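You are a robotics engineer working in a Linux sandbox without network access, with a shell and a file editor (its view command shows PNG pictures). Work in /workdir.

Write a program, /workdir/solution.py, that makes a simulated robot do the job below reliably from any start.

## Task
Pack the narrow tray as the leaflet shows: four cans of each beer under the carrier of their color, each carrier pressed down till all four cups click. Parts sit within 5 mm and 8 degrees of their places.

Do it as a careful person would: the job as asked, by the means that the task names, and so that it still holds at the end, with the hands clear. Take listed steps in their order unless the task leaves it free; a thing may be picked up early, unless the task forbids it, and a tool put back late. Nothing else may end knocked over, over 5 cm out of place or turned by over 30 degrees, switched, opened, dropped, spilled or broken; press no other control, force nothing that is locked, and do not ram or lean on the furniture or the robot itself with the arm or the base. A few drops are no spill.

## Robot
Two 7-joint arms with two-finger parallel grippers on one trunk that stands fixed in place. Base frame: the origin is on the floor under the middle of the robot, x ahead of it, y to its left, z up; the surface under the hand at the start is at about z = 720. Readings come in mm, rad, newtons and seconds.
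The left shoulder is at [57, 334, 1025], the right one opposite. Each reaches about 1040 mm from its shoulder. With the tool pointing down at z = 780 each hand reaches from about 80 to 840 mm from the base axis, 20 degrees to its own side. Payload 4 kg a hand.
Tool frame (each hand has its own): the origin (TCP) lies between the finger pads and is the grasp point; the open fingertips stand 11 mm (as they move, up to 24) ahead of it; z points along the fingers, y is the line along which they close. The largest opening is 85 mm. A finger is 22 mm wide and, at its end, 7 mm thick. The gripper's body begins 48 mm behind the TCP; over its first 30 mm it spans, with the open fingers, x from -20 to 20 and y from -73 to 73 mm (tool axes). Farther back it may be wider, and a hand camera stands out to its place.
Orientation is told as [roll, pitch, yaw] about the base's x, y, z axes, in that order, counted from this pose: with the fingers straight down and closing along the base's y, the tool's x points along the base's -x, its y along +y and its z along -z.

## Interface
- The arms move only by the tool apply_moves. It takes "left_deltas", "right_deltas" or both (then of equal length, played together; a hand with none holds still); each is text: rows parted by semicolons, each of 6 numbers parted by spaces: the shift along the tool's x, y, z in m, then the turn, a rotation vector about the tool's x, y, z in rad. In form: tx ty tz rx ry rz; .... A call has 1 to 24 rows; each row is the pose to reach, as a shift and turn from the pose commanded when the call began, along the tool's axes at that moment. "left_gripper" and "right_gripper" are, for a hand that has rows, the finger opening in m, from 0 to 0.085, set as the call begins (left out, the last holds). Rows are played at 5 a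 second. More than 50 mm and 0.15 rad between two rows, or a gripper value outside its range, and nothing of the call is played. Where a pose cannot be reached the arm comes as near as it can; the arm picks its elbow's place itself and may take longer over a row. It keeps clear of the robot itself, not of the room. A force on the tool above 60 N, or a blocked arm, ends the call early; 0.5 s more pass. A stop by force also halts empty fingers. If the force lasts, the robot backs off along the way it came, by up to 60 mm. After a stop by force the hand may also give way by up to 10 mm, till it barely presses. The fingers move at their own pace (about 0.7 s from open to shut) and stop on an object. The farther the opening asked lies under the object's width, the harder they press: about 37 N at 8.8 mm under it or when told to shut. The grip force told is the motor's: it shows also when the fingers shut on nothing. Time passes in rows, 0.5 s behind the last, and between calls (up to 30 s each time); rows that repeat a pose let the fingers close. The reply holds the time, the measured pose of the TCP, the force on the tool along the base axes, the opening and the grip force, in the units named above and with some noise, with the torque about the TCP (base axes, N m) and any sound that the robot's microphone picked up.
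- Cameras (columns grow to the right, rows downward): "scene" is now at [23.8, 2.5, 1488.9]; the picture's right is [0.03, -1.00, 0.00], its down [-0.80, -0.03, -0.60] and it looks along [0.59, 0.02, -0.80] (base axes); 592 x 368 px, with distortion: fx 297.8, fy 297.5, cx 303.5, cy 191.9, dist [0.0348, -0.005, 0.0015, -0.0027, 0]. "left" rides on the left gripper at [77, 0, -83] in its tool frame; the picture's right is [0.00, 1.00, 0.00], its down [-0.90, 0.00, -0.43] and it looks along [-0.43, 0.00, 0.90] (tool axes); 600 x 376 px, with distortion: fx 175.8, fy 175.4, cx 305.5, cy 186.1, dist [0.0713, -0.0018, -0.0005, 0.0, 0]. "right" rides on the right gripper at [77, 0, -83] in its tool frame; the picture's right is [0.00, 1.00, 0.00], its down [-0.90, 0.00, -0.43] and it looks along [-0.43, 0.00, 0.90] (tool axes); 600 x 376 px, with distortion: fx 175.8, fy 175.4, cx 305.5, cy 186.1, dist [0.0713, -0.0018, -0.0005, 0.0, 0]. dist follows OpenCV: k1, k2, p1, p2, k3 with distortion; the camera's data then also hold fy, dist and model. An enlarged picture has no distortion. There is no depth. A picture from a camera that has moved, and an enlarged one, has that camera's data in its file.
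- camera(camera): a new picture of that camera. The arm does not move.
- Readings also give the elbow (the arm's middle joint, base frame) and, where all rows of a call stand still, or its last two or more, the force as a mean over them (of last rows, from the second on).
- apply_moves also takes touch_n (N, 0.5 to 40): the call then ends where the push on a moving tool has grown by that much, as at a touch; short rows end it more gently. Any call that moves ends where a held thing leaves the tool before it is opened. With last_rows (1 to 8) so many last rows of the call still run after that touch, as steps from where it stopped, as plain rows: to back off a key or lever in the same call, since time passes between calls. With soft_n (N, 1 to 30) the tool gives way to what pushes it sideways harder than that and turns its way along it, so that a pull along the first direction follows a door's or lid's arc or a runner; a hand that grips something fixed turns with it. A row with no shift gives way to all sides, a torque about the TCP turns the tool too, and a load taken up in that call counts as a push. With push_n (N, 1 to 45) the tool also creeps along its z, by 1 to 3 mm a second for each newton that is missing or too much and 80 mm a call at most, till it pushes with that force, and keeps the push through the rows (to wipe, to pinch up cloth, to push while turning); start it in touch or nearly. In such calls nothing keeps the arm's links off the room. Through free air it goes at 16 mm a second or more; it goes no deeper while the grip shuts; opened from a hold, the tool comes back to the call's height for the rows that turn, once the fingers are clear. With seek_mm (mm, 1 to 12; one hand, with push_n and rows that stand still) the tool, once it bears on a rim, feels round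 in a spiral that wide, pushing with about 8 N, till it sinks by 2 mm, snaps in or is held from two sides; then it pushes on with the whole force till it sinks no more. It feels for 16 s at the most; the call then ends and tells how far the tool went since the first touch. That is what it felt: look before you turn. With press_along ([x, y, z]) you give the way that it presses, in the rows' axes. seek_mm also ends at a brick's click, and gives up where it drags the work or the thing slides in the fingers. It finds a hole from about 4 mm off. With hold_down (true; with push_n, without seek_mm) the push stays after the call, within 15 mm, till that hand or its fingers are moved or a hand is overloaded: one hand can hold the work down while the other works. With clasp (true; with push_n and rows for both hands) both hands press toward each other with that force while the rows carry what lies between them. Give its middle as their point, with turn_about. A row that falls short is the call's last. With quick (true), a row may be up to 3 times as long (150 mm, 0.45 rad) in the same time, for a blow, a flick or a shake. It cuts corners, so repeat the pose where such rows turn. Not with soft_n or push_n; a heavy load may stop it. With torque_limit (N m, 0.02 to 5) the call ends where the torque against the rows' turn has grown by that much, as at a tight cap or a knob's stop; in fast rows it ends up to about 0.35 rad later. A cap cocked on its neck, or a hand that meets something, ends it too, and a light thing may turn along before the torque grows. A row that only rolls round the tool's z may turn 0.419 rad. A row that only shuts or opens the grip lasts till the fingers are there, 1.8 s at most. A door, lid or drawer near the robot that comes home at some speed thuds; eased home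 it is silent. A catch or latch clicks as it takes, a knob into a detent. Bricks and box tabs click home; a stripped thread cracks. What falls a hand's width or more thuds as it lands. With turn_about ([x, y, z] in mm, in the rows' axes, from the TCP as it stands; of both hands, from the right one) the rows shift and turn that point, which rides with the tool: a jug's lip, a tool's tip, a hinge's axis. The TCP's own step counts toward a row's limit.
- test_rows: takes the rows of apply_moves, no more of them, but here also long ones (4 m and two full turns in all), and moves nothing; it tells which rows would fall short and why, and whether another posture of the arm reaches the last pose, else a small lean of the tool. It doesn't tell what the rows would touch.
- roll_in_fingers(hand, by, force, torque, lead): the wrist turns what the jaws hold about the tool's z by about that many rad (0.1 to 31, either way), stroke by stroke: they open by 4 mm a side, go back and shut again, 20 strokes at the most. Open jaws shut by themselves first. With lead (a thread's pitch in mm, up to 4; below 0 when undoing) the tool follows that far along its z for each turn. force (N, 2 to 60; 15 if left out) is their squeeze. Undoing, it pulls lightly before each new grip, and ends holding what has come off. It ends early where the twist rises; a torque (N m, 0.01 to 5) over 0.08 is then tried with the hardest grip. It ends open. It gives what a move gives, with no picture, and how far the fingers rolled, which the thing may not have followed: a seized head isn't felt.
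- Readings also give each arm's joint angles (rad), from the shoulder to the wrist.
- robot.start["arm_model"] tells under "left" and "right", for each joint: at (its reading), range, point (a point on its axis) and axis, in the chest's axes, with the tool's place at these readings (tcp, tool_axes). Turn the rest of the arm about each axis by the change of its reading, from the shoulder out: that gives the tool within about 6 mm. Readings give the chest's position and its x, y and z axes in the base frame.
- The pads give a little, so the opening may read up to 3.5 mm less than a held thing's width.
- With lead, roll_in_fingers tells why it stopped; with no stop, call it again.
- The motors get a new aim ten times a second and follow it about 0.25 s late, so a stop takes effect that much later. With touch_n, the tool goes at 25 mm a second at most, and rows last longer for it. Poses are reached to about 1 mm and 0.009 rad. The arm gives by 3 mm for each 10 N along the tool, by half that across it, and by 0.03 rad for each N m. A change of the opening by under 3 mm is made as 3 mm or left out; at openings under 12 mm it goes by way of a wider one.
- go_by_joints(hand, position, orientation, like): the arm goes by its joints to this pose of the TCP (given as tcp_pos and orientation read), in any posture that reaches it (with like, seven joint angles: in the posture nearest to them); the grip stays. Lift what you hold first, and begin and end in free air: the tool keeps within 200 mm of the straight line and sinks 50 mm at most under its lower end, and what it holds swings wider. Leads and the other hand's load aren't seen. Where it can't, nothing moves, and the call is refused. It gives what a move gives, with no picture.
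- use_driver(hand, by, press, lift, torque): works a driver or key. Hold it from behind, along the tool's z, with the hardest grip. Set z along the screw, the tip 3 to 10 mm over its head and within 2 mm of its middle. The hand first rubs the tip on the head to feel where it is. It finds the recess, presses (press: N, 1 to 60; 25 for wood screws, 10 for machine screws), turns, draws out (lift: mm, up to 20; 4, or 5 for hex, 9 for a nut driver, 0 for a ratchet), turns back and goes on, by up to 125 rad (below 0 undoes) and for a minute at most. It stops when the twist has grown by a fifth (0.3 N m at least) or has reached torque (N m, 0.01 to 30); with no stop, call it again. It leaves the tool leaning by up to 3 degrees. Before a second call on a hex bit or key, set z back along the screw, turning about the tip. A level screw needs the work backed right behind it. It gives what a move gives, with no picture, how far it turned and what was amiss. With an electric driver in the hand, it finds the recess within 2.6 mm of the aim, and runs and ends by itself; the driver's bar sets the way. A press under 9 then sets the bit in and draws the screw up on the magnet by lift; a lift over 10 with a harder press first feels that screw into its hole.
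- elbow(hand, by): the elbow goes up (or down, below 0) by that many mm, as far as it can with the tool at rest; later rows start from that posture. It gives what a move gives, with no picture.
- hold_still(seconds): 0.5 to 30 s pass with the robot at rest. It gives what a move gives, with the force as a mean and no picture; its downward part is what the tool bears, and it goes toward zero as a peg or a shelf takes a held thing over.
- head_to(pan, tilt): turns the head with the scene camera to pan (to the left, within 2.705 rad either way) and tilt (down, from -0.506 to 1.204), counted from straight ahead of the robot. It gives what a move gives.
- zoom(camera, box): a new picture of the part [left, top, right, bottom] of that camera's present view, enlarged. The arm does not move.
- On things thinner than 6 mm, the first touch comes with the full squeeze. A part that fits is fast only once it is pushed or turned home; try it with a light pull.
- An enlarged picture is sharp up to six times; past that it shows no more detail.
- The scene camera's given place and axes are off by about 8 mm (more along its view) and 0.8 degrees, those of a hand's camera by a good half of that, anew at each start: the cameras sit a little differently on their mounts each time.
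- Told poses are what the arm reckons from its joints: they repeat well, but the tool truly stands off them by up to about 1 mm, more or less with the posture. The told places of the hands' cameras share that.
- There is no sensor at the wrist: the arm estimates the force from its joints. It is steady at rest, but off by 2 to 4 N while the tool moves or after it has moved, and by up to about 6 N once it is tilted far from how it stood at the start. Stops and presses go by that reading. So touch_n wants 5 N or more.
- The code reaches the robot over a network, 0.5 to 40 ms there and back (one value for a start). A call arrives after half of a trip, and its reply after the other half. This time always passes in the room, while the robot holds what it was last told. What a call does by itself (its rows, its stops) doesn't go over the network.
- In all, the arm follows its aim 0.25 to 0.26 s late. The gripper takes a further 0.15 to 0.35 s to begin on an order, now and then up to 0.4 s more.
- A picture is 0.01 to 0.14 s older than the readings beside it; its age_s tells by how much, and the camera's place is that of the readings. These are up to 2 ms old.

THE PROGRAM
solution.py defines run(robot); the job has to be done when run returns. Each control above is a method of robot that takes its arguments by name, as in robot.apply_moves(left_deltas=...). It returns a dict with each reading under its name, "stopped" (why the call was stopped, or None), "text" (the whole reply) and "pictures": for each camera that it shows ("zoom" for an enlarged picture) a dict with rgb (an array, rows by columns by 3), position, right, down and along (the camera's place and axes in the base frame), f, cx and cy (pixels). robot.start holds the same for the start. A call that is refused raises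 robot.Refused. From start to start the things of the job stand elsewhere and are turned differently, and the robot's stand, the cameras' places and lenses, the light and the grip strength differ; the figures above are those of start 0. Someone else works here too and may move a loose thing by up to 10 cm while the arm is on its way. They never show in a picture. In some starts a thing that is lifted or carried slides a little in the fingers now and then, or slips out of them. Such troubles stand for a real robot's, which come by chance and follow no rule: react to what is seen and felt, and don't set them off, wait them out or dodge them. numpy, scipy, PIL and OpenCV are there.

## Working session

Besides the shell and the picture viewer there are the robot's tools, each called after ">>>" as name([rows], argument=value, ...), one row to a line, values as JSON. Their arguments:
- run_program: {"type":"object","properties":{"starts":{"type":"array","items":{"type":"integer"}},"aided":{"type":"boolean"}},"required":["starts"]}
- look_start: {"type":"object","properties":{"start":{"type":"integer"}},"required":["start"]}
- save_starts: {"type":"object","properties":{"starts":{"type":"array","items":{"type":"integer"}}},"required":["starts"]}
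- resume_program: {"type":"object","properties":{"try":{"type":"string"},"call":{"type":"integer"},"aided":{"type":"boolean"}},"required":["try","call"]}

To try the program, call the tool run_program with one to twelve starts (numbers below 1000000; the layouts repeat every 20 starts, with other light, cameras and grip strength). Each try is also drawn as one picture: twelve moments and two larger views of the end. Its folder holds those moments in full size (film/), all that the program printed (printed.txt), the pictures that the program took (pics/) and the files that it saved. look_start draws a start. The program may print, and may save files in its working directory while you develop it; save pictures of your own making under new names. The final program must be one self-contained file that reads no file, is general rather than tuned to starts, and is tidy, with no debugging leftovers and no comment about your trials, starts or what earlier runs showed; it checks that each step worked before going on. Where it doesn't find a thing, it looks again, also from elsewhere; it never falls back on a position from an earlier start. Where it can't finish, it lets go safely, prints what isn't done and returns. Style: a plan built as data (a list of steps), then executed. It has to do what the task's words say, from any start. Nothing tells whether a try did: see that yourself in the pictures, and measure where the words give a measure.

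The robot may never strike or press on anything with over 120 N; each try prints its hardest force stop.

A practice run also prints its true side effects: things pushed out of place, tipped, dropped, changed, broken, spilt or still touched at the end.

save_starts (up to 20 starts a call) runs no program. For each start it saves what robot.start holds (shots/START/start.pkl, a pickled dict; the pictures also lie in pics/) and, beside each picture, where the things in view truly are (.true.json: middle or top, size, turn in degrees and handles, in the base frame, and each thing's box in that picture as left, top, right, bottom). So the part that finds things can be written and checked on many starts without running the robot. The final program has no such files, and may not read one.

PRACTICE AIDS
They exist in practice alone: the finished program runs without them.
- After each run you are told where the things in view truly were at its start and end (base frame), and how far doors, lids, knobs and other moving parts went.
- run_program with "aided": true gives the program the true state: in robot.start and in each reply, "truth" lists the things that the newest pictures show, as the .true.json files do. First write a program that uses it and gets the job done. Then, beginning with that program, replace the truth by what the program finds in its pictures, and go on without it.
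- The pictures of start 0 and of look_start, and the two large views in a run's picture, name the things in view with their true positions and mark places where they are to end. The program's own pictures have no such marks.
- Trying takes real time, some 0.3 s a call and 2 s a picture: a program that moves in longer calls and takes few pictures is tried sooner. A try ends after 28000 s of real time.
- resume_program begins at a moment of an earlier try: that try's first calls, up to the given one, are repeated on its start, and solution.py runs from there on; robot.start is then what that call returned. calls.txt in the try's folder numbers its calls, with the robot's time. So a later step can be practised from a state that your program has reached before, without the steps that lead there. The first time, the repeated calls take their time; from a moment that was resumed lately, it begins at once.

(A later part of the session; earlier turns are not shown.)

```bash
cd /workdir/dev; cat p0_head.py p1_view.py p2_lid.py p3_tray.py p4_carrier.py
```

```text
"""Pack a mixed case: twelve cans into the tray as the leaflet shows, then a carrier on each four.

Lengths are in mm and angles in rad, in the robot's base frame unless told otherwise.
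"""
import itertools
import math
from dataclasses import dataclass, replace
from typing import Callable

import cv2
import numpy as np
from scipy import ndimage, sparse
from scipy.optimize import least_squares
from scipy.sparse.csgraph import dijkstra
from scipy.spatial.transform import Rotation

BEERS = ("orange", "blue", "white")        # from left to right, as the leaflet shows them
CAN_RADIUS, CAN_HEIGHT = 33.0, 156.5
RIM_RADIUS, PANEL_RADIUS, PANEL_DEPTH = 25.65, 23.15, 4.1
TRAY_INSIDE = np.array([68.5, 202.4])      # half sizes, across and along
TRAY_WALLS = np.array([3.0, 5.5])
TRAY_HEIGHT, TRAY_FLOOR, PITCH = 59.2, 3.0, 67.0
CUP_RADIUS, CUP_SHOULDER, SKIRT_RADIUS, SKIRT_DEPTH = 30.3, 1.0, 31.5, 10.0
RING_BORE, RING_RADIUS, RING_HEIGHT = 13.4, 17.8, 12.1
CUP_OVER_LID = 4.6                         # a cup's top over its can's lid, before it is pressed
RACK_SIZE, RACK_CUP_HEIGHT = np.array([66.0, 242.0]), 31.0
CORNERS = np.array([[1, 1], [-1, 1], [-1, -1], [1, -1]]) * PITCH / 2
UP = np.array([0.0, 0.0, 1.0])


def unit(angle):
    return np.stack([np.cos(angle), np.sin(angle)], -1)


def lifted(xy, z):
    xy = np.asarray(xy, float)
    return np.concatenate([xy[..., :2], np.broadcast_to(z, xy.shape[:-1])[..., None]], -1)


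def norm(v):
    return np.linalg.norm(v, axis=-1)


def turned(xy, angle):
    c, s = math.cos(angle), math.sin(angle)
    return np.asarray(xy, float) @ np.array([[c, s], [-s, c]])


def bearing(v):
    return math.atan2(v[1], v[0])


def wrapped(angle, period=2 * math.pi):
    return (angle + period / 2) % period - period / 2


@dataclass
class Frame:
    """The place and turn of a thing that lies level."""
    centre: np.ndarray
    yaw: float

    def to_base(self, xy):
        return self.centre[:2] + turned(xy, self.yaw)

    def to_own(self, xy):
        return turned(np.asarray(xy)[..., :2] - self.centre[:2], -self.yaw)

    def outside(self, xy, half_sizes):
        """How far points lie outside a box of these half sizes; below zero if they are inside."""
        return (np.abs(self.to_own(xy)) - half_sizes).max(-1)


# ---------------------------------------------------------------- pictures

class View:
    """A picture with its camera; `mount` is the camera's shift and turn from its told place."""

    def __init__(self, picture, mount=np.zeros(6)):
        self.rgb = np.asarray(picture["rgb"], np.float32)
        self.size = np.array(self.rgb.shape[1::-1])
        self.told_place = np.array(picture["position"], float)
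        self.told_axes = Rotation.from_matrix(
            np.array([picture["right"], picture["down"], picture["along"]], float).T).as_matrix()
        self.focal = np.array([picture["f"], picture.get("fy", picture["f"])], float)
        self.centre = np.array([picture["cx"], picture["cy"]], float)
        self.dist = np.array(picture.get("dist", np.zeros(5)), float)
        self.gripper = None
        self.remount(mount)

    def remount(self, mount):
        self.place = self.told_place + self.told_axes @ mount[:3]
        self.axes = self.told_axes @ Rotation.from_rotvec(mount[3:]).as_matrix()

    def project(self, points):
        local = (np.asarray(points, float) - self.place) @ self.axes
        depth = np.maximum(local[..., 2], 1e-3)
        x, y = np.clip(local[..., 0] / depth, -3, 3), np.clip(local[..., 1] / depth, -3, 3)
        k1, k2, p1, p2, k3 = self.dist
        r = x * x + y * y
        gain = 1 + r * (k1 + r * (k2 + r * k3))
        bent = np.stack([x * gain + 2 * p1 * x * y + p2 * (r + 2 * x * x),
                         y * gain + p1 * (r + 2 * y * y) + 2 * p2 * x * y], -1)
        return np.where(r[..., None] < 6, bent * self.focal + self.centre, -1e4)

    def shows(self, points, border=2):
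        pixels = self.project(points)
        return np.all((pixels >= border) & (pixels <= self.size - 1 - border), -1)

    def sees(self, points, lids=()):
        """Which points are in the picture, hidden neither by the cans under these lids nor by the
        camera's own gripper."""
        clear, rays = self.shows(points, 4), self.place - points
        for lid in lids:
            ends = np.clip((lid[2] - np.array([[CAN_HEIGHT], [0]]) - points[:, 2]) / rays[:, 2], 0, 1)
            along = ((lid - points)[:, :2] * rays[:, :2]).sum(1) / np.maximum(norm(rays[:, :2]) ** 2, 1e-6)
            nearest = points + np.clip(along, *ends)[:, None] * rays
            clear &= (norm((nearest - lid)[:, :2]) > CAN_RADIUS + 1.5) | (points[:, 2] > lid[2] - 10)
        if self.gripper:
            place, axes, boxes = self.gripper
            starts, rays = (points - place) @ axes, rays @ axes + 1e-9
            for box in boxes:
                cuts = (box[:, None] + np.array([-3, 3])[:, None, None] - starts) / rays
                clear &= np.maximum(cuts.min(0).max(1), 0) > np.minimum(cuts.max(0).min(1), 1)
        return clear

    def colours(self, points):
        pixels = self.project(points).astype(np.float32)
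        grid = pixels.reshape(-1, pixels.shape[-2], 2)
        found = cv2.remap(self.rgb, grid, None, cv2.INTER_CUBIC, borderMode=cv2.BORDER_REPLICATE)
        return np.clip(found, 0, 255).reshape(pixels.shape[:-1] + (3,))

    def grain(self, point):
        """The mm that one pixel covers at this point."""
        return ((point - self.place) @ self.axes[:, 2]) / self.focal[0]

    def at_height(self, point, z):
        """The point at height z that lies on the same line of sight."""
        return self.place + (point - self.place) * (z - self.place[2]) / (point[..., 2:] - self.place[2])


def level_grid(low, high, step, z):
    xs, ys = np.arange(low[0], high[0], step), np.arange(low[1], high[1], step)
    return lifted(np.stack(np.meshgrid(xs, ys, indexing="ij"), -1), z)


def peaks(score, spacing, least, most):
    found = np.argwhere((score == ndimage.maximum_filter(score, spacing)) & (score > least))
    return sorted(map(tuple, found), key=lambda at: -score[at])[:most]


def crest(profiles):
    """For each row the place of its highest value, to a fraction of a sample, and that value."""
    rows = np.arange(len(profiles))
    at = np.clip(profiles.argmax(1), 1, profiles.shape[1] - 2)
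    left, mid, right = profiles[rows, at - 1], profiles[rows, at], profiles[rows, at + 1]
    bend = np.minimum(left - 2 * mid + right, -1e-9)
    return at + np.clip(0.5 * (left - right) / bend, -1, 1), mid


def robust_solve(design, values, weights, scale):
    """Weighted least squares that drops outliers; gives the solution and the residuals."""
    trust = weights
    for width in (3.0, 2.0, 1.5, 1.0, 1.0, 1.0):
        root = np.sqrt(trust)
        solution = np.linalg.lstsq(design * root[:, None], values * root, rcond=None)[0]
        residuals = values - design @ solution
        trust = weights / (1 + (residuals / (width * scale)) ** 2) ** 2
    return solution, residuals


def circle_votes(image, valid, step, radii):
    """How well the edges round each pixel line up with circles of these radii (1 at best)."""
    smooth = cv2.GaussianBlur(np.log(image + 12), (0, 0), 0.8)
    down, across = cv2.Sobel(smooth, cv2.CV_32F, 0, 1), cv2.Sobel(smooth, cv2.CV_32F, 1, 0)
    power = (down ** 2 + across ** 2).sum(-1) + 0.15
    stretch = (down ** 2 - across ** 2).sum(-1) / power * valid
    shear = (2 * down * across).sum(-1) / power * valid
    reach = int(radii[1] / step) + 1
    i, j = np.mgrid[-reach:reach + 1, -reach:reach + 1]
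    ring = (np.hypot(i, j) * step >= radii[0]) & (np.hypot(i, j) * step <= radii[1])
    ring, twice = ring / ring.sum(), 2 * np.arctan2(j, i)
    return (cv2.filter2D(stretch, -1, ring * np.cos(twice), borderType=cv2.BORDER_CONSTANT)
            + cv2.filter2D(shear, -1, ring * np.sin(twice), borderType=cv2.BORDER_CONSTANT))


def warmth(rgb):
    return math.log((rgb[0] + 4) / (rgb[2] + 4))


def colour_name(rgb):
    return "orange" if warmth(rgb) > 0.7 else "blue" if warmth(rgb) < -0.3 else "white"


def trial_grid(*axes):
    """All combinations of the (reach, step) ranges, one row each."""
    ranges = [np.arange(-int(reach / step), int(reach / step) + 1) * step for reach, step in axes]
    return np.stack(np.meshgrid(*ranges), -1).reshape(-1, len(axes))


@dataclass
class Edges:
    """Points on a model's level edges. Along `normals` it gets brighter (sign 1), darker (-1) or
    just changes (0); `design` tells how far each point moves that way with each parameter."""
    points: np.ndarray
    normals: np.ndarray
    signs: np.ndarray
    design: np.ndarray
    visible: np.ndarray


def match_edges(view, edges, trials, blur, contrast):
    """The change of parameters that lays the edges on the picture's, and which of them are there."""
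    points, normals, signs, design = (part[edges.visible] for part in
                                      (edges.points, edges.normals, edges.signs, edges.design))
    found = np.zeros(len(edges.points), bool)
    if len(points) < 20:
        return np.zeros(design.shape[1]), found
    expected, step = trials @ design.T, blur / 3
    count = int((np.abs(expected).max() + 5 * blur) / step)
    offsets = np.arange(-count, count + 1) * step
    samples = points[:, None] + lifted(normals, 0.0)[:, None] * offsets[None, :, None]
    colours = view.colours(samples)
    slope = ndimage.gaussian_filter1d(colours, 3, axis=1, order=1) * 3
    response = np.where(signs[:, None] == 0, np.sqrt((slope ** 2).mean(-1)), slope.mean(-1) * signs[:, None])
    level = ndimage.gaussian_filter1d(colours.mean(-1), 6, axis=1) + 12
    inside = view.shows(samples, 4)
    strongest = ndimage.maximum_filter1d(np.abs(response), 15, axis=1) + 1e-6
    vote = np.tanh(strongest / level / (2 * contrast)) * response / strongest * inside
    rows = np.arange(len(points))
    columns = np.rint(expected / step).astype(int) + count
    change = trials[vote[rows, columns].sum(1).argmax()]
    for _ in range(2):
        middle = np.clip(np.rint(design @ change / step).astype(int) + count, 5, 2 * count - 5)
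        at, strength = crest(response[rows[:, None], middle[:, None] + np.arange(-5, 6)])
        weights = np.clip(strength / level[rows, middle] / (2 * contrast), 0, 1)
        weights *= inside[rows, middle] & (np.abs(at - 5) < 4.5)
        misses = (middle + at - 5 - count) * step - design @ change
        more, residuals = robust_solve(np.r_[design, 0.3 * np.eye(len(change))], np.r_[misses, 0 * change],
                                       np.r_[weights, np.ones(len(change))], 0.8 * blur)
        change = change + more
    found[edges.visible] = (np.abs(residuals[:len(points)]) < 0.8 * blur) & (weights > 0.5)
    return change, found


def joined(parts):
    return Edges(*(np.concatenate([getattr(part, name) for part in parts])
                   for name in ("points", "normals", "signs", "design", "visible")))


def rigid_design(points, normals, centre, arm):
    """Edge motion for a shift in x, a shift in y and a turn that moves a point at `arm` by 1 mm."""
    levers = (points - centre)[:, :2] / arm
    return np.c_[normals, levers[:, 0] * normals[:, 1] - levers[:, 1] * normals[:, 0]]


# ---------------------------------------------------------------- cans

@dataclass
class Lid:
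    centre: np.ndarray
    scale: float
    share: float
    colour: str


def lid_edges(view, centre, scale=1.0, spread=0.0):
    """The two circles that bound the dark band between a lid's rim and its sunken panel, and the
    band's apparent width; the parameters are x, y, the radius and a widening of the band."""
    ways = np.tile(unit(np.linspace(0, 2 * math.pi, 60, endpoint=False)), (2, 1))
    signs = np.repeat([1.0, -1.0], 60)
    radii = np.where(signs > 0, RIM_RADIUS, PANEL_RADIUS)
    points = lifted(centre[:2] + ways * (radii * scale + signs * spread)[:, None],
                    centre[2] - PANEL_DEPTH * scale * (signs < 0))
    away = (centre[:2] - view.place[:2]) / max(view.place[2] - centre[2], 1.0)
    band = RIM_RADIUS - PANEL_RADIUS + PANEL_DEPTH * ways @ away
    plain = band > max(0.6, 0.9 * view.grain(centre))
    return Edges(points, ways, signs, np.c_[ways, radii / RIM_RADIUS, signs], plain), band


def fit_lid(view, guess, search=4.0):
    """The lid near `guess`, or None. It is taken to lie at the guess's height; its `scale` is over
    1 if it is nearer than that."""
    centre, scale, spread = np.array(guess, float), 1.0, 0.0
    blur, step = max(0.45, 0.9 * view.grain(centre)), max(0.7, search / 12)
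    for trials in (trial_grid((search, step), (search, step), (2.1, 0.7), (0, 1)), np.zeros((1, 4))):
        edges, band = lid_edges(view, centre, scale, spread)
        wanted = edges.visible
        edges.visible = wanted & view.shows(edges.points, 4)
        change, found = match_edges(view, edges, trials, blur, 0.03)
        centre[:2] += change[:2]
        scale, spread = scale + change[2] / RIM_RADIUS, spread + change[3]
    ways, share = edges.normals, found.sum() / max(wanted.sum(), 1)
    if share < 0.6 or abs(scale - 1) > 0.12 or abs(spread) > 1.5 * blur:
        return None
    wide = wanted & (band >= np.median(band))
    panel = np.median(view.colours(lifted(centre[:2] + ways[wide] * 18.5 * scale, centre[2] - PANEL_DEPTH)), 0)
    groove = np.median(view.colours(lifted(centre[:2] + ways[wide] * 24.3 * scale, centre[2] - 2)))
    if abs(warmth(panel)) > 0.45 or groove > 0.8 * panel.mean():
        return None
    facing = ways[band <= np.percentile(band, 35)]
    shoulder = view.colours(lifted(centre[:2] + facing * 30.5 * scale, centre[2] - 12))
    return Lid(centre, scale, share, colour_name(np.median(shoulder, 0)))


def find_lids(view, low, high, z, least_share=0.8):
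    """All lids of standing cans that the view shows within a box of the table."""
    step = 1.5
    grid = level_grid(low, high, step, z)
    valid = view.shows(grid).astype(np.float32)
    votes = circle_votes(view.colours(grid), valid, step, (22.0, 28.0))
    lids = []
    for at in peaks(votes * valid, 15, 0.22, 40):
        lid = fit_lid(view, grid[at], 6.0)
        if lid and lid.share > least_share and all(norm(lid.centre - other.centre) > 40 for other in lids):
            lids.append(lid)
    return lids


def lid_drop(view, centre, most=26.0):
    """How far straight below `centre` a close view shows a lid; None if it shows none there."""
    across, fits = unit(bearing(centre - view.place) + math.pi / 2), []
    for drop in np.arange(0.0, most, 4.0):
        for trials in (trial_grid((2.5, 0.25), (0.5, 0.25), (0, 1)), np.zeros((1, 3))):
            edges = lid_edges(view, centre - drop * UP)[0]
            rays = view.place - edges.points
            edges.design = np.c_[(rays[:, :2] * edges.normals).sum(1) / rays[:, 2], edges.normals @ across, edges.signs]
            edges.signs = np.maximum(edges.signs, 0)
            edges.visible &= view.shows(edges.points, 4)
            change, found = match_edges(view, edges, trials, 0.5, 0.02)
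            drop += change[0]
        fits.append((found.sum() / max(edges.visible.sum(), 40), drop))
    share, drop = max(fits)
    debug("lid_drop", share, drop)
    return drop if share > 0.45 else None

# ---------------------------------------------------------------- tray

def tray_edges(view, tray):
    """The inner and outer edges of the tray's rim, which is brighter than the wall seen below it."""
    parts = []
    for axis in (0, 1):
        runs = np.arange(6 - TRAY_INSIDE[1 - axis], TRAY_INSIDE[1 - axis] - 5, (5.0, 2.5)[axis])
        for side in (1, -1):
            for outward in (1, -1):
                own = np.zeros((len(runs), 2))
                own[:, axis] = side * (TRAY_INSIDE[axis] + TRAY_WALLS[axis] * (outward > 0))
                own[:, 1 - axis] = runs
                points = lifted(tray.to_base(own), tray.centre[2])
                normals = np.tile(turned(np.eye(2)[axis] * side * outward, tray.yaw), (len(runs), 1))
                slope = ((view.place - points)[:, :2] * normals).sum(1) / (view.place[2] - tray.centre[2])
                design = rigid_design(points, normals, tray.centre, 200.0)
                parts.append(Edges(points, normals, -1.0 * (slope > 0.06), design, np.ones(len(runs), bool)))
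    return joined(parts)


def fit_tray(view, guess, lids, packed=(), search=4.0):
    """Fits the tray's rim, together with the `packed` lids (given in the tray's own axes), where
    the cans under `lids` don't hide it. Gives the tray and the share of its edges that is there."""
    tray, share = guess, 0.0
    blur = max(0.6, 0.9 * view.grain(guess.centre))
    step = max(0.8, search / 8)
    for trials in (trial_grid(*[(search, step)] * 3), trial_grid(*[(1.0, 0.5)] * 3)):
        parts = [tray_edges(view, tray)]
        for own in packed:
            lid = lifted(tray.to_base(own), tray.centre[2] - TRAY_HEIGHT + TRAY_FLOOR + CAN_HEIGHT)
            parts.append(lid_edges(view, lid)[0])
            parts[-1].design = rigid_design(parts[-1].points, parts[-1].normals, tray.centre, 200.0)
        edges = joined(parts)
        edges.visible &= view.sees(edges.points, lids)
        change, found = match_edges(view, edges, trials, blur, 0.015)
        tray = Frame(tray.centre + [*change[:2], 0], tray.yaw + change[2] / 200)
        sure, ends = edges.visible & (edges.signs != 0), np.abs(edges.normals @ unit(tray.yaw)) < 0.7
        share = min(found[part].sum() / max(part.sum(), 30) for part in (sure & ends, sure & ~ends))
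    return tray, share


def follow_cans(tray, packed, lids):
    """Where the tray lies if the `packed` cans (in its own axes) have moved with it to some of the lids."""
    first = packed[0]
    span, lids, options = max((own - first for own in packed), key=norm), np.array(lids)[:, :2], [(np.inf, tray)]
    for a, b in itertools.permutations(lids, 2):
        yaw = wrapped(bearing(b - a) - bearing(span))
        moved = Frame(lifted(a - turned(first, yaw), tray.centre[2]), yaw)
        if abs(yaw - tray.yaw) < 0.7:
            options.append((np.minimum(norm(moved.to_base(packed)[:, None] - lids).min(1), 10).sum(), moved))
    return min(options, key=lambda option: option[0])[1]


def find_tray(view, low, high, z, lids):
    """The place within a box of the table that looks most like the tray's rim."""
    step = 2.0
    grid = level_grid(np.array(low) - (110, 230), np.array(high) + (110, 230), step, z)
    valid = view.sees(grid.reshape(-1, 3), lids).reshape(grid.shape[:2])
    light = cv2.GaussianBlur(np.log(view.colours(grid).mean(-1) + 12), (0, 0), 0.8)
    slopes = [np.tanh(slope / 0.05) * valid for slope in np.gradient(light)]
    middle, guesses = lifted((np.array(low) + high) / 2, z), []
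    for yaw in np.radians(np.arange(-30, 30.1, 1.0)):
        edges = tray_edges(view, Frame(middle, yaw))
        cells = np.rint((edges.points - middle)[:, :2] / step).astype(int) + (90, 120)
        score = 0
        for axis, slope in enumerate(slopes):
            kernel = np.zeros((181, 241), np.float32)
            np.add.at(kernel, tuple(cells.T), edges.signs * edges.normals[:, axis])
            score = score + cv2.filter2D(slope, -1, kernel, borderType=cv2.BORDER_CONSTANT)
        guesses += [(score[at], Frame(grid[at], yaw)) for at in peaks(score, 9, 0, 2)]
    guesses.sort(key=lambda guess: -guess[0])
    fits = [fit_tray(view, guess, lids, search=6.0) for _, guess in guesses[:5]]
    return max(fits, key=lambda fit: fit[1], default=(Frame(middle, 0.0), 0))[0]


# ---------------------------------------------------------------- carriers

@dataclass
class Carrier(Frame):
    """`centre` lies level with the cups' tops."""
    scale: float = 1.0
    share: float = 0.0
    colour: str = ""


def carrier_edges(view, carrier):
    """The outline of the four cups and the bore of the grip ring; the parameters are those of
    rigid_design and a growth of the whole."""
    ways, scale, parts = unit(np.linspace(0, 2 * math.pi, 72, endpoint=False)), carrier.scale, []
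    height = view.place[2] - carrier.centre[2]
    for corner in turned(CORNERS, carrier.yaw):
        normals = ways[ways @ corner / norm(corner) > -0.35]
        rims = carrier.centre[:2] + scale * (corner + normals * CUP_RADIUS)
        slope = ((view.place[:2] - rims) * normals).sum(1) / height
        skirt = SKIRT_RADIUS + SKIRT_DEPTH * slope > CUP_RADIUS + CUP_SHOULDER * slope
        points = lifted(rims + scale * normals * (SKIRT_RADIUS - CUP_RADIUS) * skirt[:, None],
                        carrier.centre[2] - scale * np.where(skirt, SKIRT_DEPTH, CUP_SHOULDER))
        parts.append((points, normals, np.zeros(len(points))))
    bore = lifted(carrier.centre[:2] + scale * RING_BORE * ways, carrier.centre[2] + scale * RING_HEIGHT)
    parts.append((bore, ways, np.ones(len(ways))))
    points, normals, signs = (np.concatenate(part) for part in zip(*parts))
    growth = ((points - carrier.centre)[:, :2] * normals).sum(1) / 70
    design = np.c_[rigid_design(points, normals, carrier.centre, 50.0), growth]
    return Edges(points, normals, signs, design, np.ones(len(points), bool))


def fit_carrier(view, guess, lids=(), search=4.0):
    """The carrier near `guess`, taken to lie at the guess's height, or None."""
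    carrier = Carrier(np.array(guess.centre, float), guess.yaw)
    blur, step = max(0.6, 0.9 * view.grain(carrier.centre)), max(1.0, search / 6)
    for trials in (trial_grid(*[(search, step)] * 3, (3, 1.5)), trial_grid(*[(1, 0.5)] * 4), np.zeros((1, 4))):
        edges = carrier_edges(view, carrier)
        edges.visible = view.sees(edges.points, lids)
        change, found = match_edges(view, edges, trials, blur, 0.015)
        carrier = Carrier(carrier.centre + [*change[:2], 0], carrier.yaw + change[2] / 50,
                          carrier.scale + change[3] / 70, found.sum() / max(edges.visible.sum(), 80))
    if carrier.share < 0.5 or abs(carrier.scale - 1) > 0.2:
        return None
    tops = lifted(carrier.to_base(carrier.scale * np.concatenate([CORNERS * k for k in (0.8, 1.0, 1.3)])),
                  carrier.centre[2])
    carrier.colour = colour_name(np.median(view.colours(tops), 0))
    return carrier


def find_carriers(view, low, high, z, lids):
    """All carriers that the view shows within a box of the table, with their cups near height z."""
    step = 1.5
    grid = level_grid(low, high, step, z)
    valid = view.sees(grid.reshape(-1, 3), lids).reshape(grid.shape[:2]).astype(np.float32)
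    votes = circle_votes(view.colours(grid), valid, step, (27.0, 32.0))
    votes = ndimage.maximum_filter(votes, 3)
    yaws = np.radians(np.arange(-45, 45, 3))
    scores = np.array([np.mean([ndimage.shift(votes, -corner / step, order=0) for corner in turned(CORNERS, yaw)], 0)
                       for yaw in yaws])
    carriers = []
    for at in peaks(scores.max(0), 21, 0.15, 8):
        carrier = fit_carrier(view, Frame(grid[at], yaws[scores[:, at[0], at[1]].argmax()]), lids, 6.0)
        if carrier:
            carriers.append(carrier)
    carriers.sort(key=lambda carrier: -carrier.share)
    return [carrier for i, carrier in enumerate(carriers)
            if all(norm(carrier.centre - other.centre) > 110 for other in carriers[:i])]
```

```bash
cd /workdir/dev; cat p5_hand.py p6_cell.py
```

```text
# ---------------------------------------------------------------- hands

TOOL_DOWN = np.diag([-1.0, 1.0, -1.0])


class Setback(Exception):
    """A step didn't go as planned; it is tried again from a fresh look."""


@dataclass
class Pose:
    """A pose of the TCP; `tilt` leans the hand toward its camera, about the closing line."""
    place: np.ndarray
    yaw: float
    tilt: float = 0.0

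    @property
    def axes(self):
        return Rotation.from_euler("yz", [-self.tilt, self.yaw]).as_matrix() @ TOOL_DOWN

    def shifted(self, x=0.0, y=0.0, z=0.0):
        return Pose(self.place + [x, y, z], self.yaw, self.tilt)

    def at(self, z):
        return Pose(lifted(self.place, z), self.yaw, self.tilt)


def fingertip(opening):
    """How far the fingertips stand ahead of the TCP."""
    return math.sqrt(57.15 ** 2 - (opening / 2 - 5.9) ** 2) - 33.0


def gripper_boxes(opening):
    """Pads, their backs, knuckles and links as (low corner, high corner) in the tool's axes."""
    tip, half = fingertip(opening), opening / 2
    finger = np.array([[[-11, half, tip - 38], [11, half + 7.5, tip]],
                       [[-8, half + 7, tip - 38], [8, half + 14.5, tip - 6]],
                       [[-19.5, half + 1, tip - 50], [19.5, half + 16, tip - 37]],
                       [[-14, half + 14, tip - 100], [14, half + 34, tip - 43]],
                       [[-19.5, 0, -85], [19.5, half + 8, min(-48, tip - 50)]]])
    return np.concatenate([finger, np.sort(finger * [1, -1, 1], 1)])


def gripper_outline(opening):
    """Points on the lower edges of the gripper and its camera."""
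    boxes = np.r_[gripper_boxes(opening), [[[67, -16, -115], [98, 16, -83]]]]
    shares = np.stack(np.meshgrid([0, 0.5, 1], [0, 0.5, 1], [0.5, 1]), -1).reshape(-1, 3)
    return (boxes[:, :1] + shares * (boxes[:, 1:] - boxes[:, :1])).reshape(-1, 3)


def room(points, lids):
    """The least gap between the points and the standing cans under these lids."""
    if not len(lids):
        return 100.0
    offsets = points[:, None] - np.asarray(lids)[None]
    radii = np.interp(offsets[..., 2], [-14, -4], [CAN_RADIUS, 27.5])
    return np.maximum(norm(offsets[..., :2]) - radii, offsets[..., 2]).min()


def zoom_box(view, points, least=100):
    """The part of the view that holds the points, as a box for an enlarged picture."""
    pixels = view.project(np.reshape(points, (-1, 3)))
    pixels = np.clip(pixels[pixels[:, 0] > -9e3] if (pixels[:, 0] > -9e3).any() else pixels, 0, view.size)
    shape = view.size / view.size[0]
    half = min(max(least, *(np.ptp(pixels, axis=0) / shape)), view.size[0]) * shape / 2
    middle = np.clip((pixels.min(0) + pixels.max(0)) / 2, half, view.size - half)
    return [int(value) for value in (*(middle - half), *(middle + half))]


def around(points, reach):
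    return np.reshape(points, (-1, 1, 3)) + lifted(unit(np.arange(8) * math.pi / 4) * reach, 0.0)


class Hand:
    def __init__(self, robot, name):
        self.robot, self.name, self.side = robot, name, 1 if name == "left" else -1
        self.reply, self.load, self.snaps = robot.start, None, 0
        self.aim = self.measured_pose()
        joints = robot.start["arm_model"][name]
        shoulder, elbow, wrist = np.array(joints["point"])[[1, 3, 5]]
        self.shoulder = shoulder + robot.start["chest position"]
        self.span, self.length = norm(elbow - shoulder) + norm(wrist - elbow), norm(joints["tcp"] - wrist)
        self.mount, self.bias = np.zeros(6), np.zeros(2)
        self.lens = View(robot.start["pictures"][name])
        place, axes = self.measured()
        self.lens_on_tool = (self.lens.place - place) @ axes, axes.T @ self.lens.axes

    def reading(self, what):
        return np.array(self.reply[f"{self.name}_{what}"], float)

    def measured(self):
        return self.reading("tcp_pos"), Rotation.from_euler("xyz", self.reading("orientation")).as_matrix() @ TOOL_DOWN

    def measured_pose(self):
        _, pitch, yaw = self.reading("orientation")
        return Pose(self.reading("tcp_pos"), wrapped(yaw - self.side * 1.4) + self.side * 1.4, -pitch)

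    def to_base(self, point):
        place, axes = self.measured()
        return place + axes @ point

    def to_tool(self, point):
        place, axes = self.measured()
        return (point - place) @ axes

    def heading(self, place):
        return bearing(place - self.shoulder)

    def slack(self, pose):
        """How far, in mm, a pose lies within the arm's easy range."""
        stretch = norm(pose.place - self.length * pose.axes[:, 2] - self.shoulder)
        turn = self.side * (pose.yaw - self.heading(pose.place))
        return min(self.span - 12 - stretch, stretch - 262, 200 * (turn + 0.45), 200 * (2.7 - turn))

    def rows(self, poses, step, turn):
        start, rows = self.aim, []
        for a, b in zip([start, *poses], poses):
            count = max(1, math.ceil(max(norm(b.place - a.place) / step,
                                         math.hypot(b.yaw - a.yaw, b.tilt - a.tilt) / turn)))
            rows += [Pose(a.place + (b.place - a.place) * k, a.yaw + (b.yaw - a.yaw) * k,
                          a.tilt + (b.tilt - a.tilt) * k) for k in np.arange(1, count + 1) / count]
        return rows

    def deltas(self, rows):
        axes = self.aim.axes
        steps = [np.r_[(row.place - self.aim.place) @ axes / 1000, Rotation.from_matrix(axes.T @ row.axes).as_rotvec()]
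                 for row in rows]
        return {f"{self.name}_deltas": "; ".join(" ".join(f"{value:.6f}" for value in step) for step in steps)}

    def reaches(self, *poses):
        return "fall short" not in self.robot.test_rows(**self.deltas(self.rows(poses, 500, 1.2)))["text"]

    def play(self, rows, opening=None, **options):
        """Plays the rows; gives the reason if they were stopped."""
        if opening is not None:
            options[f"{self.name}_gripper"] = opening / 1000
        self.reply = self.robot.apply_moves(**self.deltas(rows), **options)
        self.snaps += str(self.reply.get("heard")).count("snap")
        debug_reply(self.reply)
        stopped, start, end, here = self.reply["stopped"], self.aim, rows[-1], self.measured_pose()
        self.aim = here if stopped else end
        if stopped and "lies on the row's line" in stopped:
            way = (end.place - start.place) / max(norm(end.place - start.place), 1e-6)
            self.aim = Pose(start.place + way * ((here.place - start.place) @ way), end.yaw, end.tilt)
        return stopped

    def miss(self):
        """How far the tool is from its aim, a turn counted by what it does 100 mm away."""
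        here = self.measured_pose()
        return max(norm(self.aim.place - here.place), 100 * math.hypot(self.aim.yaw - here.yaw, self.aim.tilt - here.tilt))

    def glide(self, rows, opening=None):
        for first in range(0, len(rows), 24):
            stopped = self.play(rows[first:first + 24], opening)
            if stopped:
                raise Setback(f"the {self.name} hand was stopped: {stopped}")

    def move(self, *poses, opening=None, step=40.0):
        """Moves through free air. Short of a pose out of reach, the arm takes where it got as its aim."""
        for way in (poses, poses[-1:]):
            self.glide(self.rows(way, step, 0.13) + [poses[-1]], opening)
            if self.miss() > 2.5:
                debug("lag", self.reading("tcp_pos") - poses[-1].place, self.miss())
                self.glide([self.aim] * 4)
            if self.miss() < 4:
                return
            debug("short", self.reading("tcp_pos") - poses[-1].place, self.miss(), self.reading("orientation"), self.reading("joint angles"))
            self.aim = self.measured_pose()
        raise Setback(f"the {self.name} hand fell short of its aim")

    def swing_to(self, pose, joints):
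        """Goes to a pose by the joints, in the posture nearest to the given one."""
        self.reply = self.robot.go_by_joints(hand=self.name, position=pose.place.tolist(),
                                             orientation=[0.0, -pose.tilt, pose.yaw], like=joints)
        self.aim = pose
        if self.reply["stopped"] or norm(self.reading("tcp_pos") - pose.place) > 5:
            self.aim = self.measured_pose()
            raise Setback(f"the {self.name} arm didn't get to its rest")

    def feel(self, pose, force, step=10.0):
        """Moves slowly toward a pose; tells whether something was touched on the way."""
        rows = self.rows([pose], step, 0.1)
        for first in range(0, len(rows), 24):
            stopped = self.play(rows[first:first + 24], touch_n=force)
            if stopped and "as much as was asked" not in stopped:
                raise Setback(f"the {self.name} hand was stopped: {stopped}")
            if stopped:
                return True
        return False

    def grip(self, opening):
        self.play([self.aim] * 5, opening)
        return float(self.reading("grip_width"))

    def centre(self, point, xy, within=0.35):
        """Brings a point that rides with the tool over a place on the table."""
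        for _ in range(3):
            miss = xy[:2] - self.to_base(point)[:2]
            if norm(miss) < within:
                break
            self.move(self.aim.shifted(*miss), step=10.0)

    def look(self, points=None):
        """A picture from the hand's camera, enlarged to the points if there are any."""
        place, axes = self.measured()
        if points is None:
            picture = self.robot.camera(camera=self.name)["pictures"][self.name]
        else:
            self.lens.told_place, self.lens.told_axes = place + axes @ self.lens_on_tool[0], axes @ self.lens_on_tool[1]
            self.lens.remount(self.mount)
            picture = self.robot.zoom(camera=self.name, box=zoom_box(self.lens, points))["pictures"]["zoom"]
        view = View(picture, self.mount)
        view.gripper = place, axes, gripper_boxes(float(self.reading("grip_width")))
        return view


# ---------------------------------------------------------------- the workplace

NOMINAL_TABLE = 720.0
TABLE_LOW, TABLE_HIGH = np.array([170.0, -700.0]), np.array([920.0, 700.0])
LEAFLET_REACH = 335.0
EASY_JOINTS = [-1.3, 0.48, -1.4, 1.5, 0.47, 1.58, 2.65]


def adjust_cameras(sightings, mounts, z):
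    """Finds the cameras' mounts and the lids' height for which all sightings of a lid agree."""
    places, owners = [], []
    for _, _, lid in sightings:
        gaps = [norm(lid.centre[:2] - place) for place in places]
        if min(gaps, default=1e9) > 40:
            places.append(lid.centre[:2])
        owners.append(int(np.argmin([norm(lid.centre[:2] - place) for place in places])))
    names = list(mounts)
    cameras = np.array([names.index(name) for name, _, _ in sightings])
    told_places = np.array([view.told_place for _, view, _ in sightings])
    told_axes = np.array([view.told_axes for _, view, _ in sightings])
    rays = np.array([(lid.centre - view.place) @ view.axes for _, view, lid in sightings])
    leeway = np.r_[np.tile([8.0] * 3 + [0.015] * 3, 3), 10.0] / 0.3
    expected = np.r_[np.zeros(18), NOMINAL_TABLE + CAN_HEIGHT]

    def misses(values):
        own = values[:18].reshape(3, 6)[cameras]
        origins = told_places + np.einsum("nij,nj->ni", told_axes, own[:, :3])
        ways = np.einsum("nij,nj->ni", told_axes, Rotation.from_rotvec(own[:, 3:]).apply(rays))
        hits = origins + ways * ((values[18] - origins[:, 2]) / ways[:, 2])[:, None]
        return np.r_[(hits[:, :2] - values[19:].reshape(-1, 2)[owners]).ravel(), (values[:19] - expected) / leeway]

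    values = np.r_[np.concatenate([mounts[name] for name in names]), z, np.ravel(places)]
    for loss, scale in (("soft_l1", 1.0), ("cauchy", 0.5)):
        values = least_squares(misses, values, loss=loss, f_scale=scale, x_scale="jac").x
    errors = norm(misses(values)[:-19].reshape(-1, 2))
    agreeing = {name: int((errors[cameras == i] < 1.0).sum()) for i, name in enumerate(names)}
    debug("adjust", len(errors), agreeing, "median", np.median(errors), "max", errors.max(), "z", values[18], values[:18].reshape(3, 6) * ([1] * 3 + [57.3] * 3))
    return dict(zip(names, values[:18].reshape(3, 6))), values[18], agreeing


class Workplace:
    """The hands, the head camera and what was last seen of the cans and the tray."""

    def __init__(self, robot):
        self.robot = robot
        self.hands = [Hand(robot, "left"), Hand(robot, "right")]
        self.table, self.head_mount, self.head = NOMINAL_TABLE, np.zeros(6), None
        self.cans, self.carriers, self.tray, self.rack, self.stands = [], [], None, None, []
        self.calibrated, self.surveyed, self.snaps = False, False, [0, 0, 0]

    @property
    def lid_level(self):
        return self.table + CAN_HEIGHT

    def lids(self, without=None):
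        return [can.centre for can in self.cans if can is not without]

    def in_tray(self, point):
        return self.tray is not None and bool(np.all(np.abs(self.tray.to_own(point)) < TRAY_INSIDE))

    def slot(self, column, row):
        """Where a packed can's lid belongs; columns count from the left, rows from the back."""
        return lifted(self.tray.to_base(np.array([0.5 - row, 2.5 - column]) * PITCH), self.lid_level + TRAY_FLOOR)

    def seated(self, column, row):
        """The can that stands rightly in a slot, or None. While a slot beside it is still to be
        filled, it has to stand the more exactly."""
        beside = np.array([self.slot(column, 1 - row), self.slot(min(column + 1, 5), row)])
        tolerance = 5.0 if np.all(can_gaps(beside, self.lids()) < -50) else 3.0
        return next((can for can in self.cans if can.colour == BEERS[column // 2]
                     and norm(can.centre - self.slot(column, row)) < tolerance), None)

    def packed(self, without=None):
        """The cans that stand rightly in the tray."""
        cans = [self.seated(*slot) for slot in np.ndindex(6, 2)] if self.tray else []
        return [can for can in cans if can and can is not without]

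    def in_tray_axes(self, cans):
        return [self.tray.to_own(can.centre) for can in cans]

    def bounds(self, *points):
        """The part of the table that is known from where things have stood on it."""
        known = np.array([point[:2] for point in (*self.stands, *points, *self.tray_outline())])
        return known.min(0) - (25, 45), known.max(0) + 45

    def near_leaflet(self, points, free=None):
        """Where a can might touch the leaflet behind the tray, given that the place `free` is free."""
        corners = self.tray.to_base(np.sign(CORNERS) * (TRAY_INSIDE + TRAY_WALLS))
        behind, aside = corners[:, 0].max(), np.abs(points[..., 1] - self.rack.centre[1])
        reach = LEAFLET_REACH
        if free is not None and free[0] > behind:
            reach = min(reach, abs(free[1] - self.rack.centre[1]) - 3)
        return (points[..., 0] > behind) & (aside < reach)

    def rest_pose(self, hand):
        return Pose(np.array([400.0, hand.side * 500.0, self.table + 380]), hand.side * 0.2)

    def park(self, hand):
        """Brings an arm out of the head camera's way, in a posture with room to turn the wrist."""
        rest = self.rest_pose(hand)
        if norm(hand.aim.place - rest.place) > 5:
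            if hand.aim.place[2] < self.lid_level + 55:
                hand.move(hand.aim.at(self.lid_level + 70), step=25.0)
            if hand.reaches(rest):
                hand.move(rest, step=48.0)
            elif hand.aim.place[2] < self.lid_level + 130:
                hand.move(hand.aim.at(self.lid_level + 140))
        if norm(hand.aim.place - rest.place) > 5 or np.abs(hand.reading("joint angles") - EASY_JOINTS).max() > 0.8:
            debug("swing", hand.name, hand.aim.place, hand.reading("joint angles"))
            hand.swing_to(rest, EASY_JOINTS)

    def make_ready(self):
        for hand in self.hands:
            hand.move(hand.aim.at(self.rest_pose(hand).place[2]), opening=WIDE_OPEN)
            self.park(hand)
        self.robot.head_to(pan=0.0, tilt=0.96)
        self.head = View(self.robot.camera(camera="scene")["pictures"]["scene"])

    def overlook(self, points):
        """An enlarged picture of these points from the head camera."""
        self.head.remount(self.head_mount)
        return View(self.robot.zoom(camera="scene", box=zoom_box(self.head, points))["pictures"]["zoom"], self.head_mount)

    def sweep(self, z):
        """Enlarged pictures that cover the whole table, each with its box."""
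        size = (TABLE_HIGH - TABLE_LOW) / (2, 3)
        for cell in np.ndindex(2, 3):
            low, high = TABLE_LOW + size * cell - 35, TABLE_LOW + size * cell + size + 35
            yield self.overlook(level_grid(low, high + 1, 20.0, z)), low, high

    def note_lids(self, found, view, low, high):
        """Adds the view's lids to those found; a lid in the tray stands higher by the tray's floor."""
        for lid in find_lids(view, low, high, self.lid_level):
            if self.in_tray(lid.centre):
                lid.centre = view.at_height(lid.centre, self.lid_level + TRAY_FLOOR)
            if all(norm(lid.centre - other.centre) > 40 for other in found):
                found.append(lid)

    def calibration_poses(self, hand, middle):
        offset, lens_axes = hand.lens_on_tool
        for turn, tilt, distance in ((-0.45, 0, 240), (0.2, 0.45, 260), (0.8, 0, 300), (1.4, -0.4, 240),
                                     (1.6, 0.4, 260), (2.0, 0, 220), (2.55, 0, 280)):
            pose = Pose(middle, hand.heading(middle) + hand.side * turn, tilt)
            pose.place = middle - pose.axes @ (offset + distance * lens_axes[:, 2])
            if hand.slack(pose) > 0:
                yield pose

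    def calibrate(self):
        """Looks at the standing cans from many sides to learn how each camera truly sits."""
        self.make_ready()
        self.cans = []
        for view, low, high in self.sweep(self.lid_level):
            self.note_lids(self.cans, view, low, high)
        views = []
        for hand in self.hands:
            own = np.array([lid for lid in self.lids() if hand.side * (lid[1] - np.mean(self.lids(), 0)[1]) > 0])
            if len(own) < 3:
                raise Setback(f"too few cans are seen on the {hand.name}")
            middle = own.mean(0)
            nearest = own[np.argsort(norm(own - middle))[:5]]
            views.append(("scene", self.overlook(around(own, 50))))
            for pose in self.calibration_poses(hand, middle):
                if hand.reaches(pose):
                    hand.move(pose)
                    debug('cal pose', pose.place, pose.yaw, pose.tilt, hand.reading('joint angles'))
                    views.append((hand.name, hand.look(around(nearest, 40))))
            self.park(hand)
        mounts, z = {name: np.zeros(6) for name in ("left", "right", "scene")}, self.lid_level
        low, high = np.min(self.lids(), 0)[:2] - 70, np.max(self.lids(), 0)[:2] + 70
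        for _ in range(2):
            sightings = [(name, view, lid) for name, view in views for lid in find_lids(view, low, high, z, 0.85)]
            mounts, z, agreeing = adjust_cameras(sightings, mounts, z)
            for name, view in views:
                view.remount(mounts[name])
        if min(agreeing.values()) < 7:
            raise Setback("the cameras' views of the cans don't agree")
        self.table, self.head_mount = z - CAN_HEIGHT, mounts["scene"]
        for hand in self.hands:
            hand.mount = mounts[hand.name]
        self.calibrated = True
        debug("CAL", (self.table, self.head_mount.tolist(), [h.mount.tolist() for h in self.hands]))

    def tray_outline(self):
        corners = self.tray.to_base(np.sign(CORNERS) * (TRAY_INSIDE + 20))
        return np.r_[lifted(corners, self.tray.centre[2] - 15), lifted(corners, self.lid_level + 10)]

    def search_tray(self, anchors):
        """Finds the tray anywhere on the table: by the cans in it, or by its rim while they are few."""
        rim, low, high = self.table + TRAY_HEIGHT, np.array([340.0, -260.0]), np.array([760.0, 260.0])
        view = self.overlook(level_grid(low - (80, 200), high + (80, 200), 20.0, rim))
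        lids = [lid.centre for lid in find_lids(view, TABLE_LOW, TABLE_HIGH, self.lid_level + TRAY_FLOOR)]
        if len(anchors) > 2 and len(lids) > 2:
            self.tray = follow_cans(self.tray, anchors, lids)
        else:
            self.tray = find_tray(view, low, high, rim, lids)
            middle = self.tray.centre[:2]
            self.tray = find_tray(self.overlook(self.tray_outline()), middle - 40, middle + 40, rim, lids)

    def survey_tray(self, anchors):
        """Finds the tray anew, helped by the places of cans in its own axes; gives the cans seen in it."""
        known = self.tray
        for attempt, helping in enumerate((anchors, anchors, [])):
            if attempt or not known:
                self.search_tray(helping)
            outline, found = self.tray_outline(), []
            view = self.overlook(outline)
            self.note_lids(found, view, outline.min(0)[:2] - 60, outline.max(0)[:2] + 60)
            lids = [can.centre for can in found]
            shown = [own for own in helping if can_gaps(self.tray.to_base(own), lids) < 9 - 2 * CAN_RADIUS]
            tray, share = fit_tray(view, self.tray, lids, shown if len(shown) > len(helping) / 3 else helping, 8.0)
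            debug("survey tray", tray.centre, math.degrees(tray.yaw), share)
            if share > 0.62:
                shift = norm(tray.centre - self.tray.centre) + abs(tray.yaw - self.tray.yaw) * TRAY_INSIDE[1]
                self.tray = tray if shift > 1.0 or not helping else self.tray
                debug("  packed", " ".join("%s%s" % (c.colour[0], (lambda o: o - (np.floor(o / PITCH) + 0.5) * PITCH)(self.tray.to_own(c.centre)).round(1)) for c in sorted(found, key=lambda c: -c.centre[1]) if self.in_tray(c.centre)))
                return [can for can in found if self.in_tray(can.centre)]
            self.tray = known
        raise Setback("the tray isn't seen")

    def survey_cans(self):
        found = self.survey_tray(self.in_tray_axes(self.packed()))
        for side in (1, -1):
            loose = [lid for lid in self.lids() if not self.in_tray(lid) and side * self.tray.to_own(lid)[1] > 0]
            if loose:
                points = around(loose, 60).reshape(-1, 3)
                self.note_lids(found, self.overlook(points), points.min(0)[:2], points.max(0)[:2])
        if len(found) < 12:
            for view, low, high in self.sweep(self.lid_level):
                self.note_lids(found, view, low, high)
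        self.cans = found
        self.stands += [lid for lid in self.lids() if not self.in_tray(lid)
                        and all(norm(lid - stand) > 20 for stand in self.stands)]
        debug("survey cans", len(found), " ".join("%s%s" % (c.colour[0], c.centre[:2].round()) for c in found if not self.in_tray(c.centre)))

    def survey_full_tray(self):
        """Follows the tray by the lids that still show; the cans under carriers go with it."""
        tops = [carrier.centre for carrier in self.carriers if carrier.centre[2] > self.lid_level]
        bare = [can for can in self.cans if all(norm(can.centre - top) > 95 for top in tops)]
        if len(bare) > 1:
            owns = self.in_tray_axes(self.cans)
            found = self.survey_tray(self.in_tray_axes(bare))
            for can, own in zip(self.cans, owns):
                can.centre = lifted(self.tray.to_base(own), can.centre[2])
                can.centre = next((lid.centre for lid in found if norm(lid.centre - can.centre) < 4), can.centre)

    def survey_carriers(self):
        """Finds the carriers on top of the cans and those in front of the tray."""
        self.carriers, middle = [], self.tray.centre[:2]
        for z, low, high in ((self.lid_level + TRAY_FLOOR + CUP_OVER_LID, middle - (130, 260), middle + (130, 260)),
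                             (self.table + RACK_CUP_HEIGHT, middle - (350, 400), middle + (-20, 400))):
            if len(self.carriers) < 3 and (self.rack or z < self.lid_level):
                view = self.overlook(level_grid(low, high, 20.0, z))
                self.carriers += find_carriers(view, low, high, z, self.lids())
        debug("survey carriers", " ".join("%s%s %.3f %.3f %.2f" % (c.colour[0], c.centre.round(1), c.yaw, c.scale, c.share) for c in self.carriers))
        if not self.rack:
            if len(self.carriers) < 2:
                raise Setback("the carriers aren't seen")
            self.rack = Frame(np.mean([carrier.centre for carrier in self.carriers], 0), 0.0)

    def survey(self):
        """With the hands out of the way, finds the things on the table anew."""
        for hand in self.hands:
            self.park(hand)
        if len(self.packed()) == 12:
            self.survey_carriers()
            self.survey_full_tray()
        else:
            self.survey_cans()
            if not self.rack or len(self.packed()) == 12:
                self.survey_carriers()
        self.surveyed = True
```

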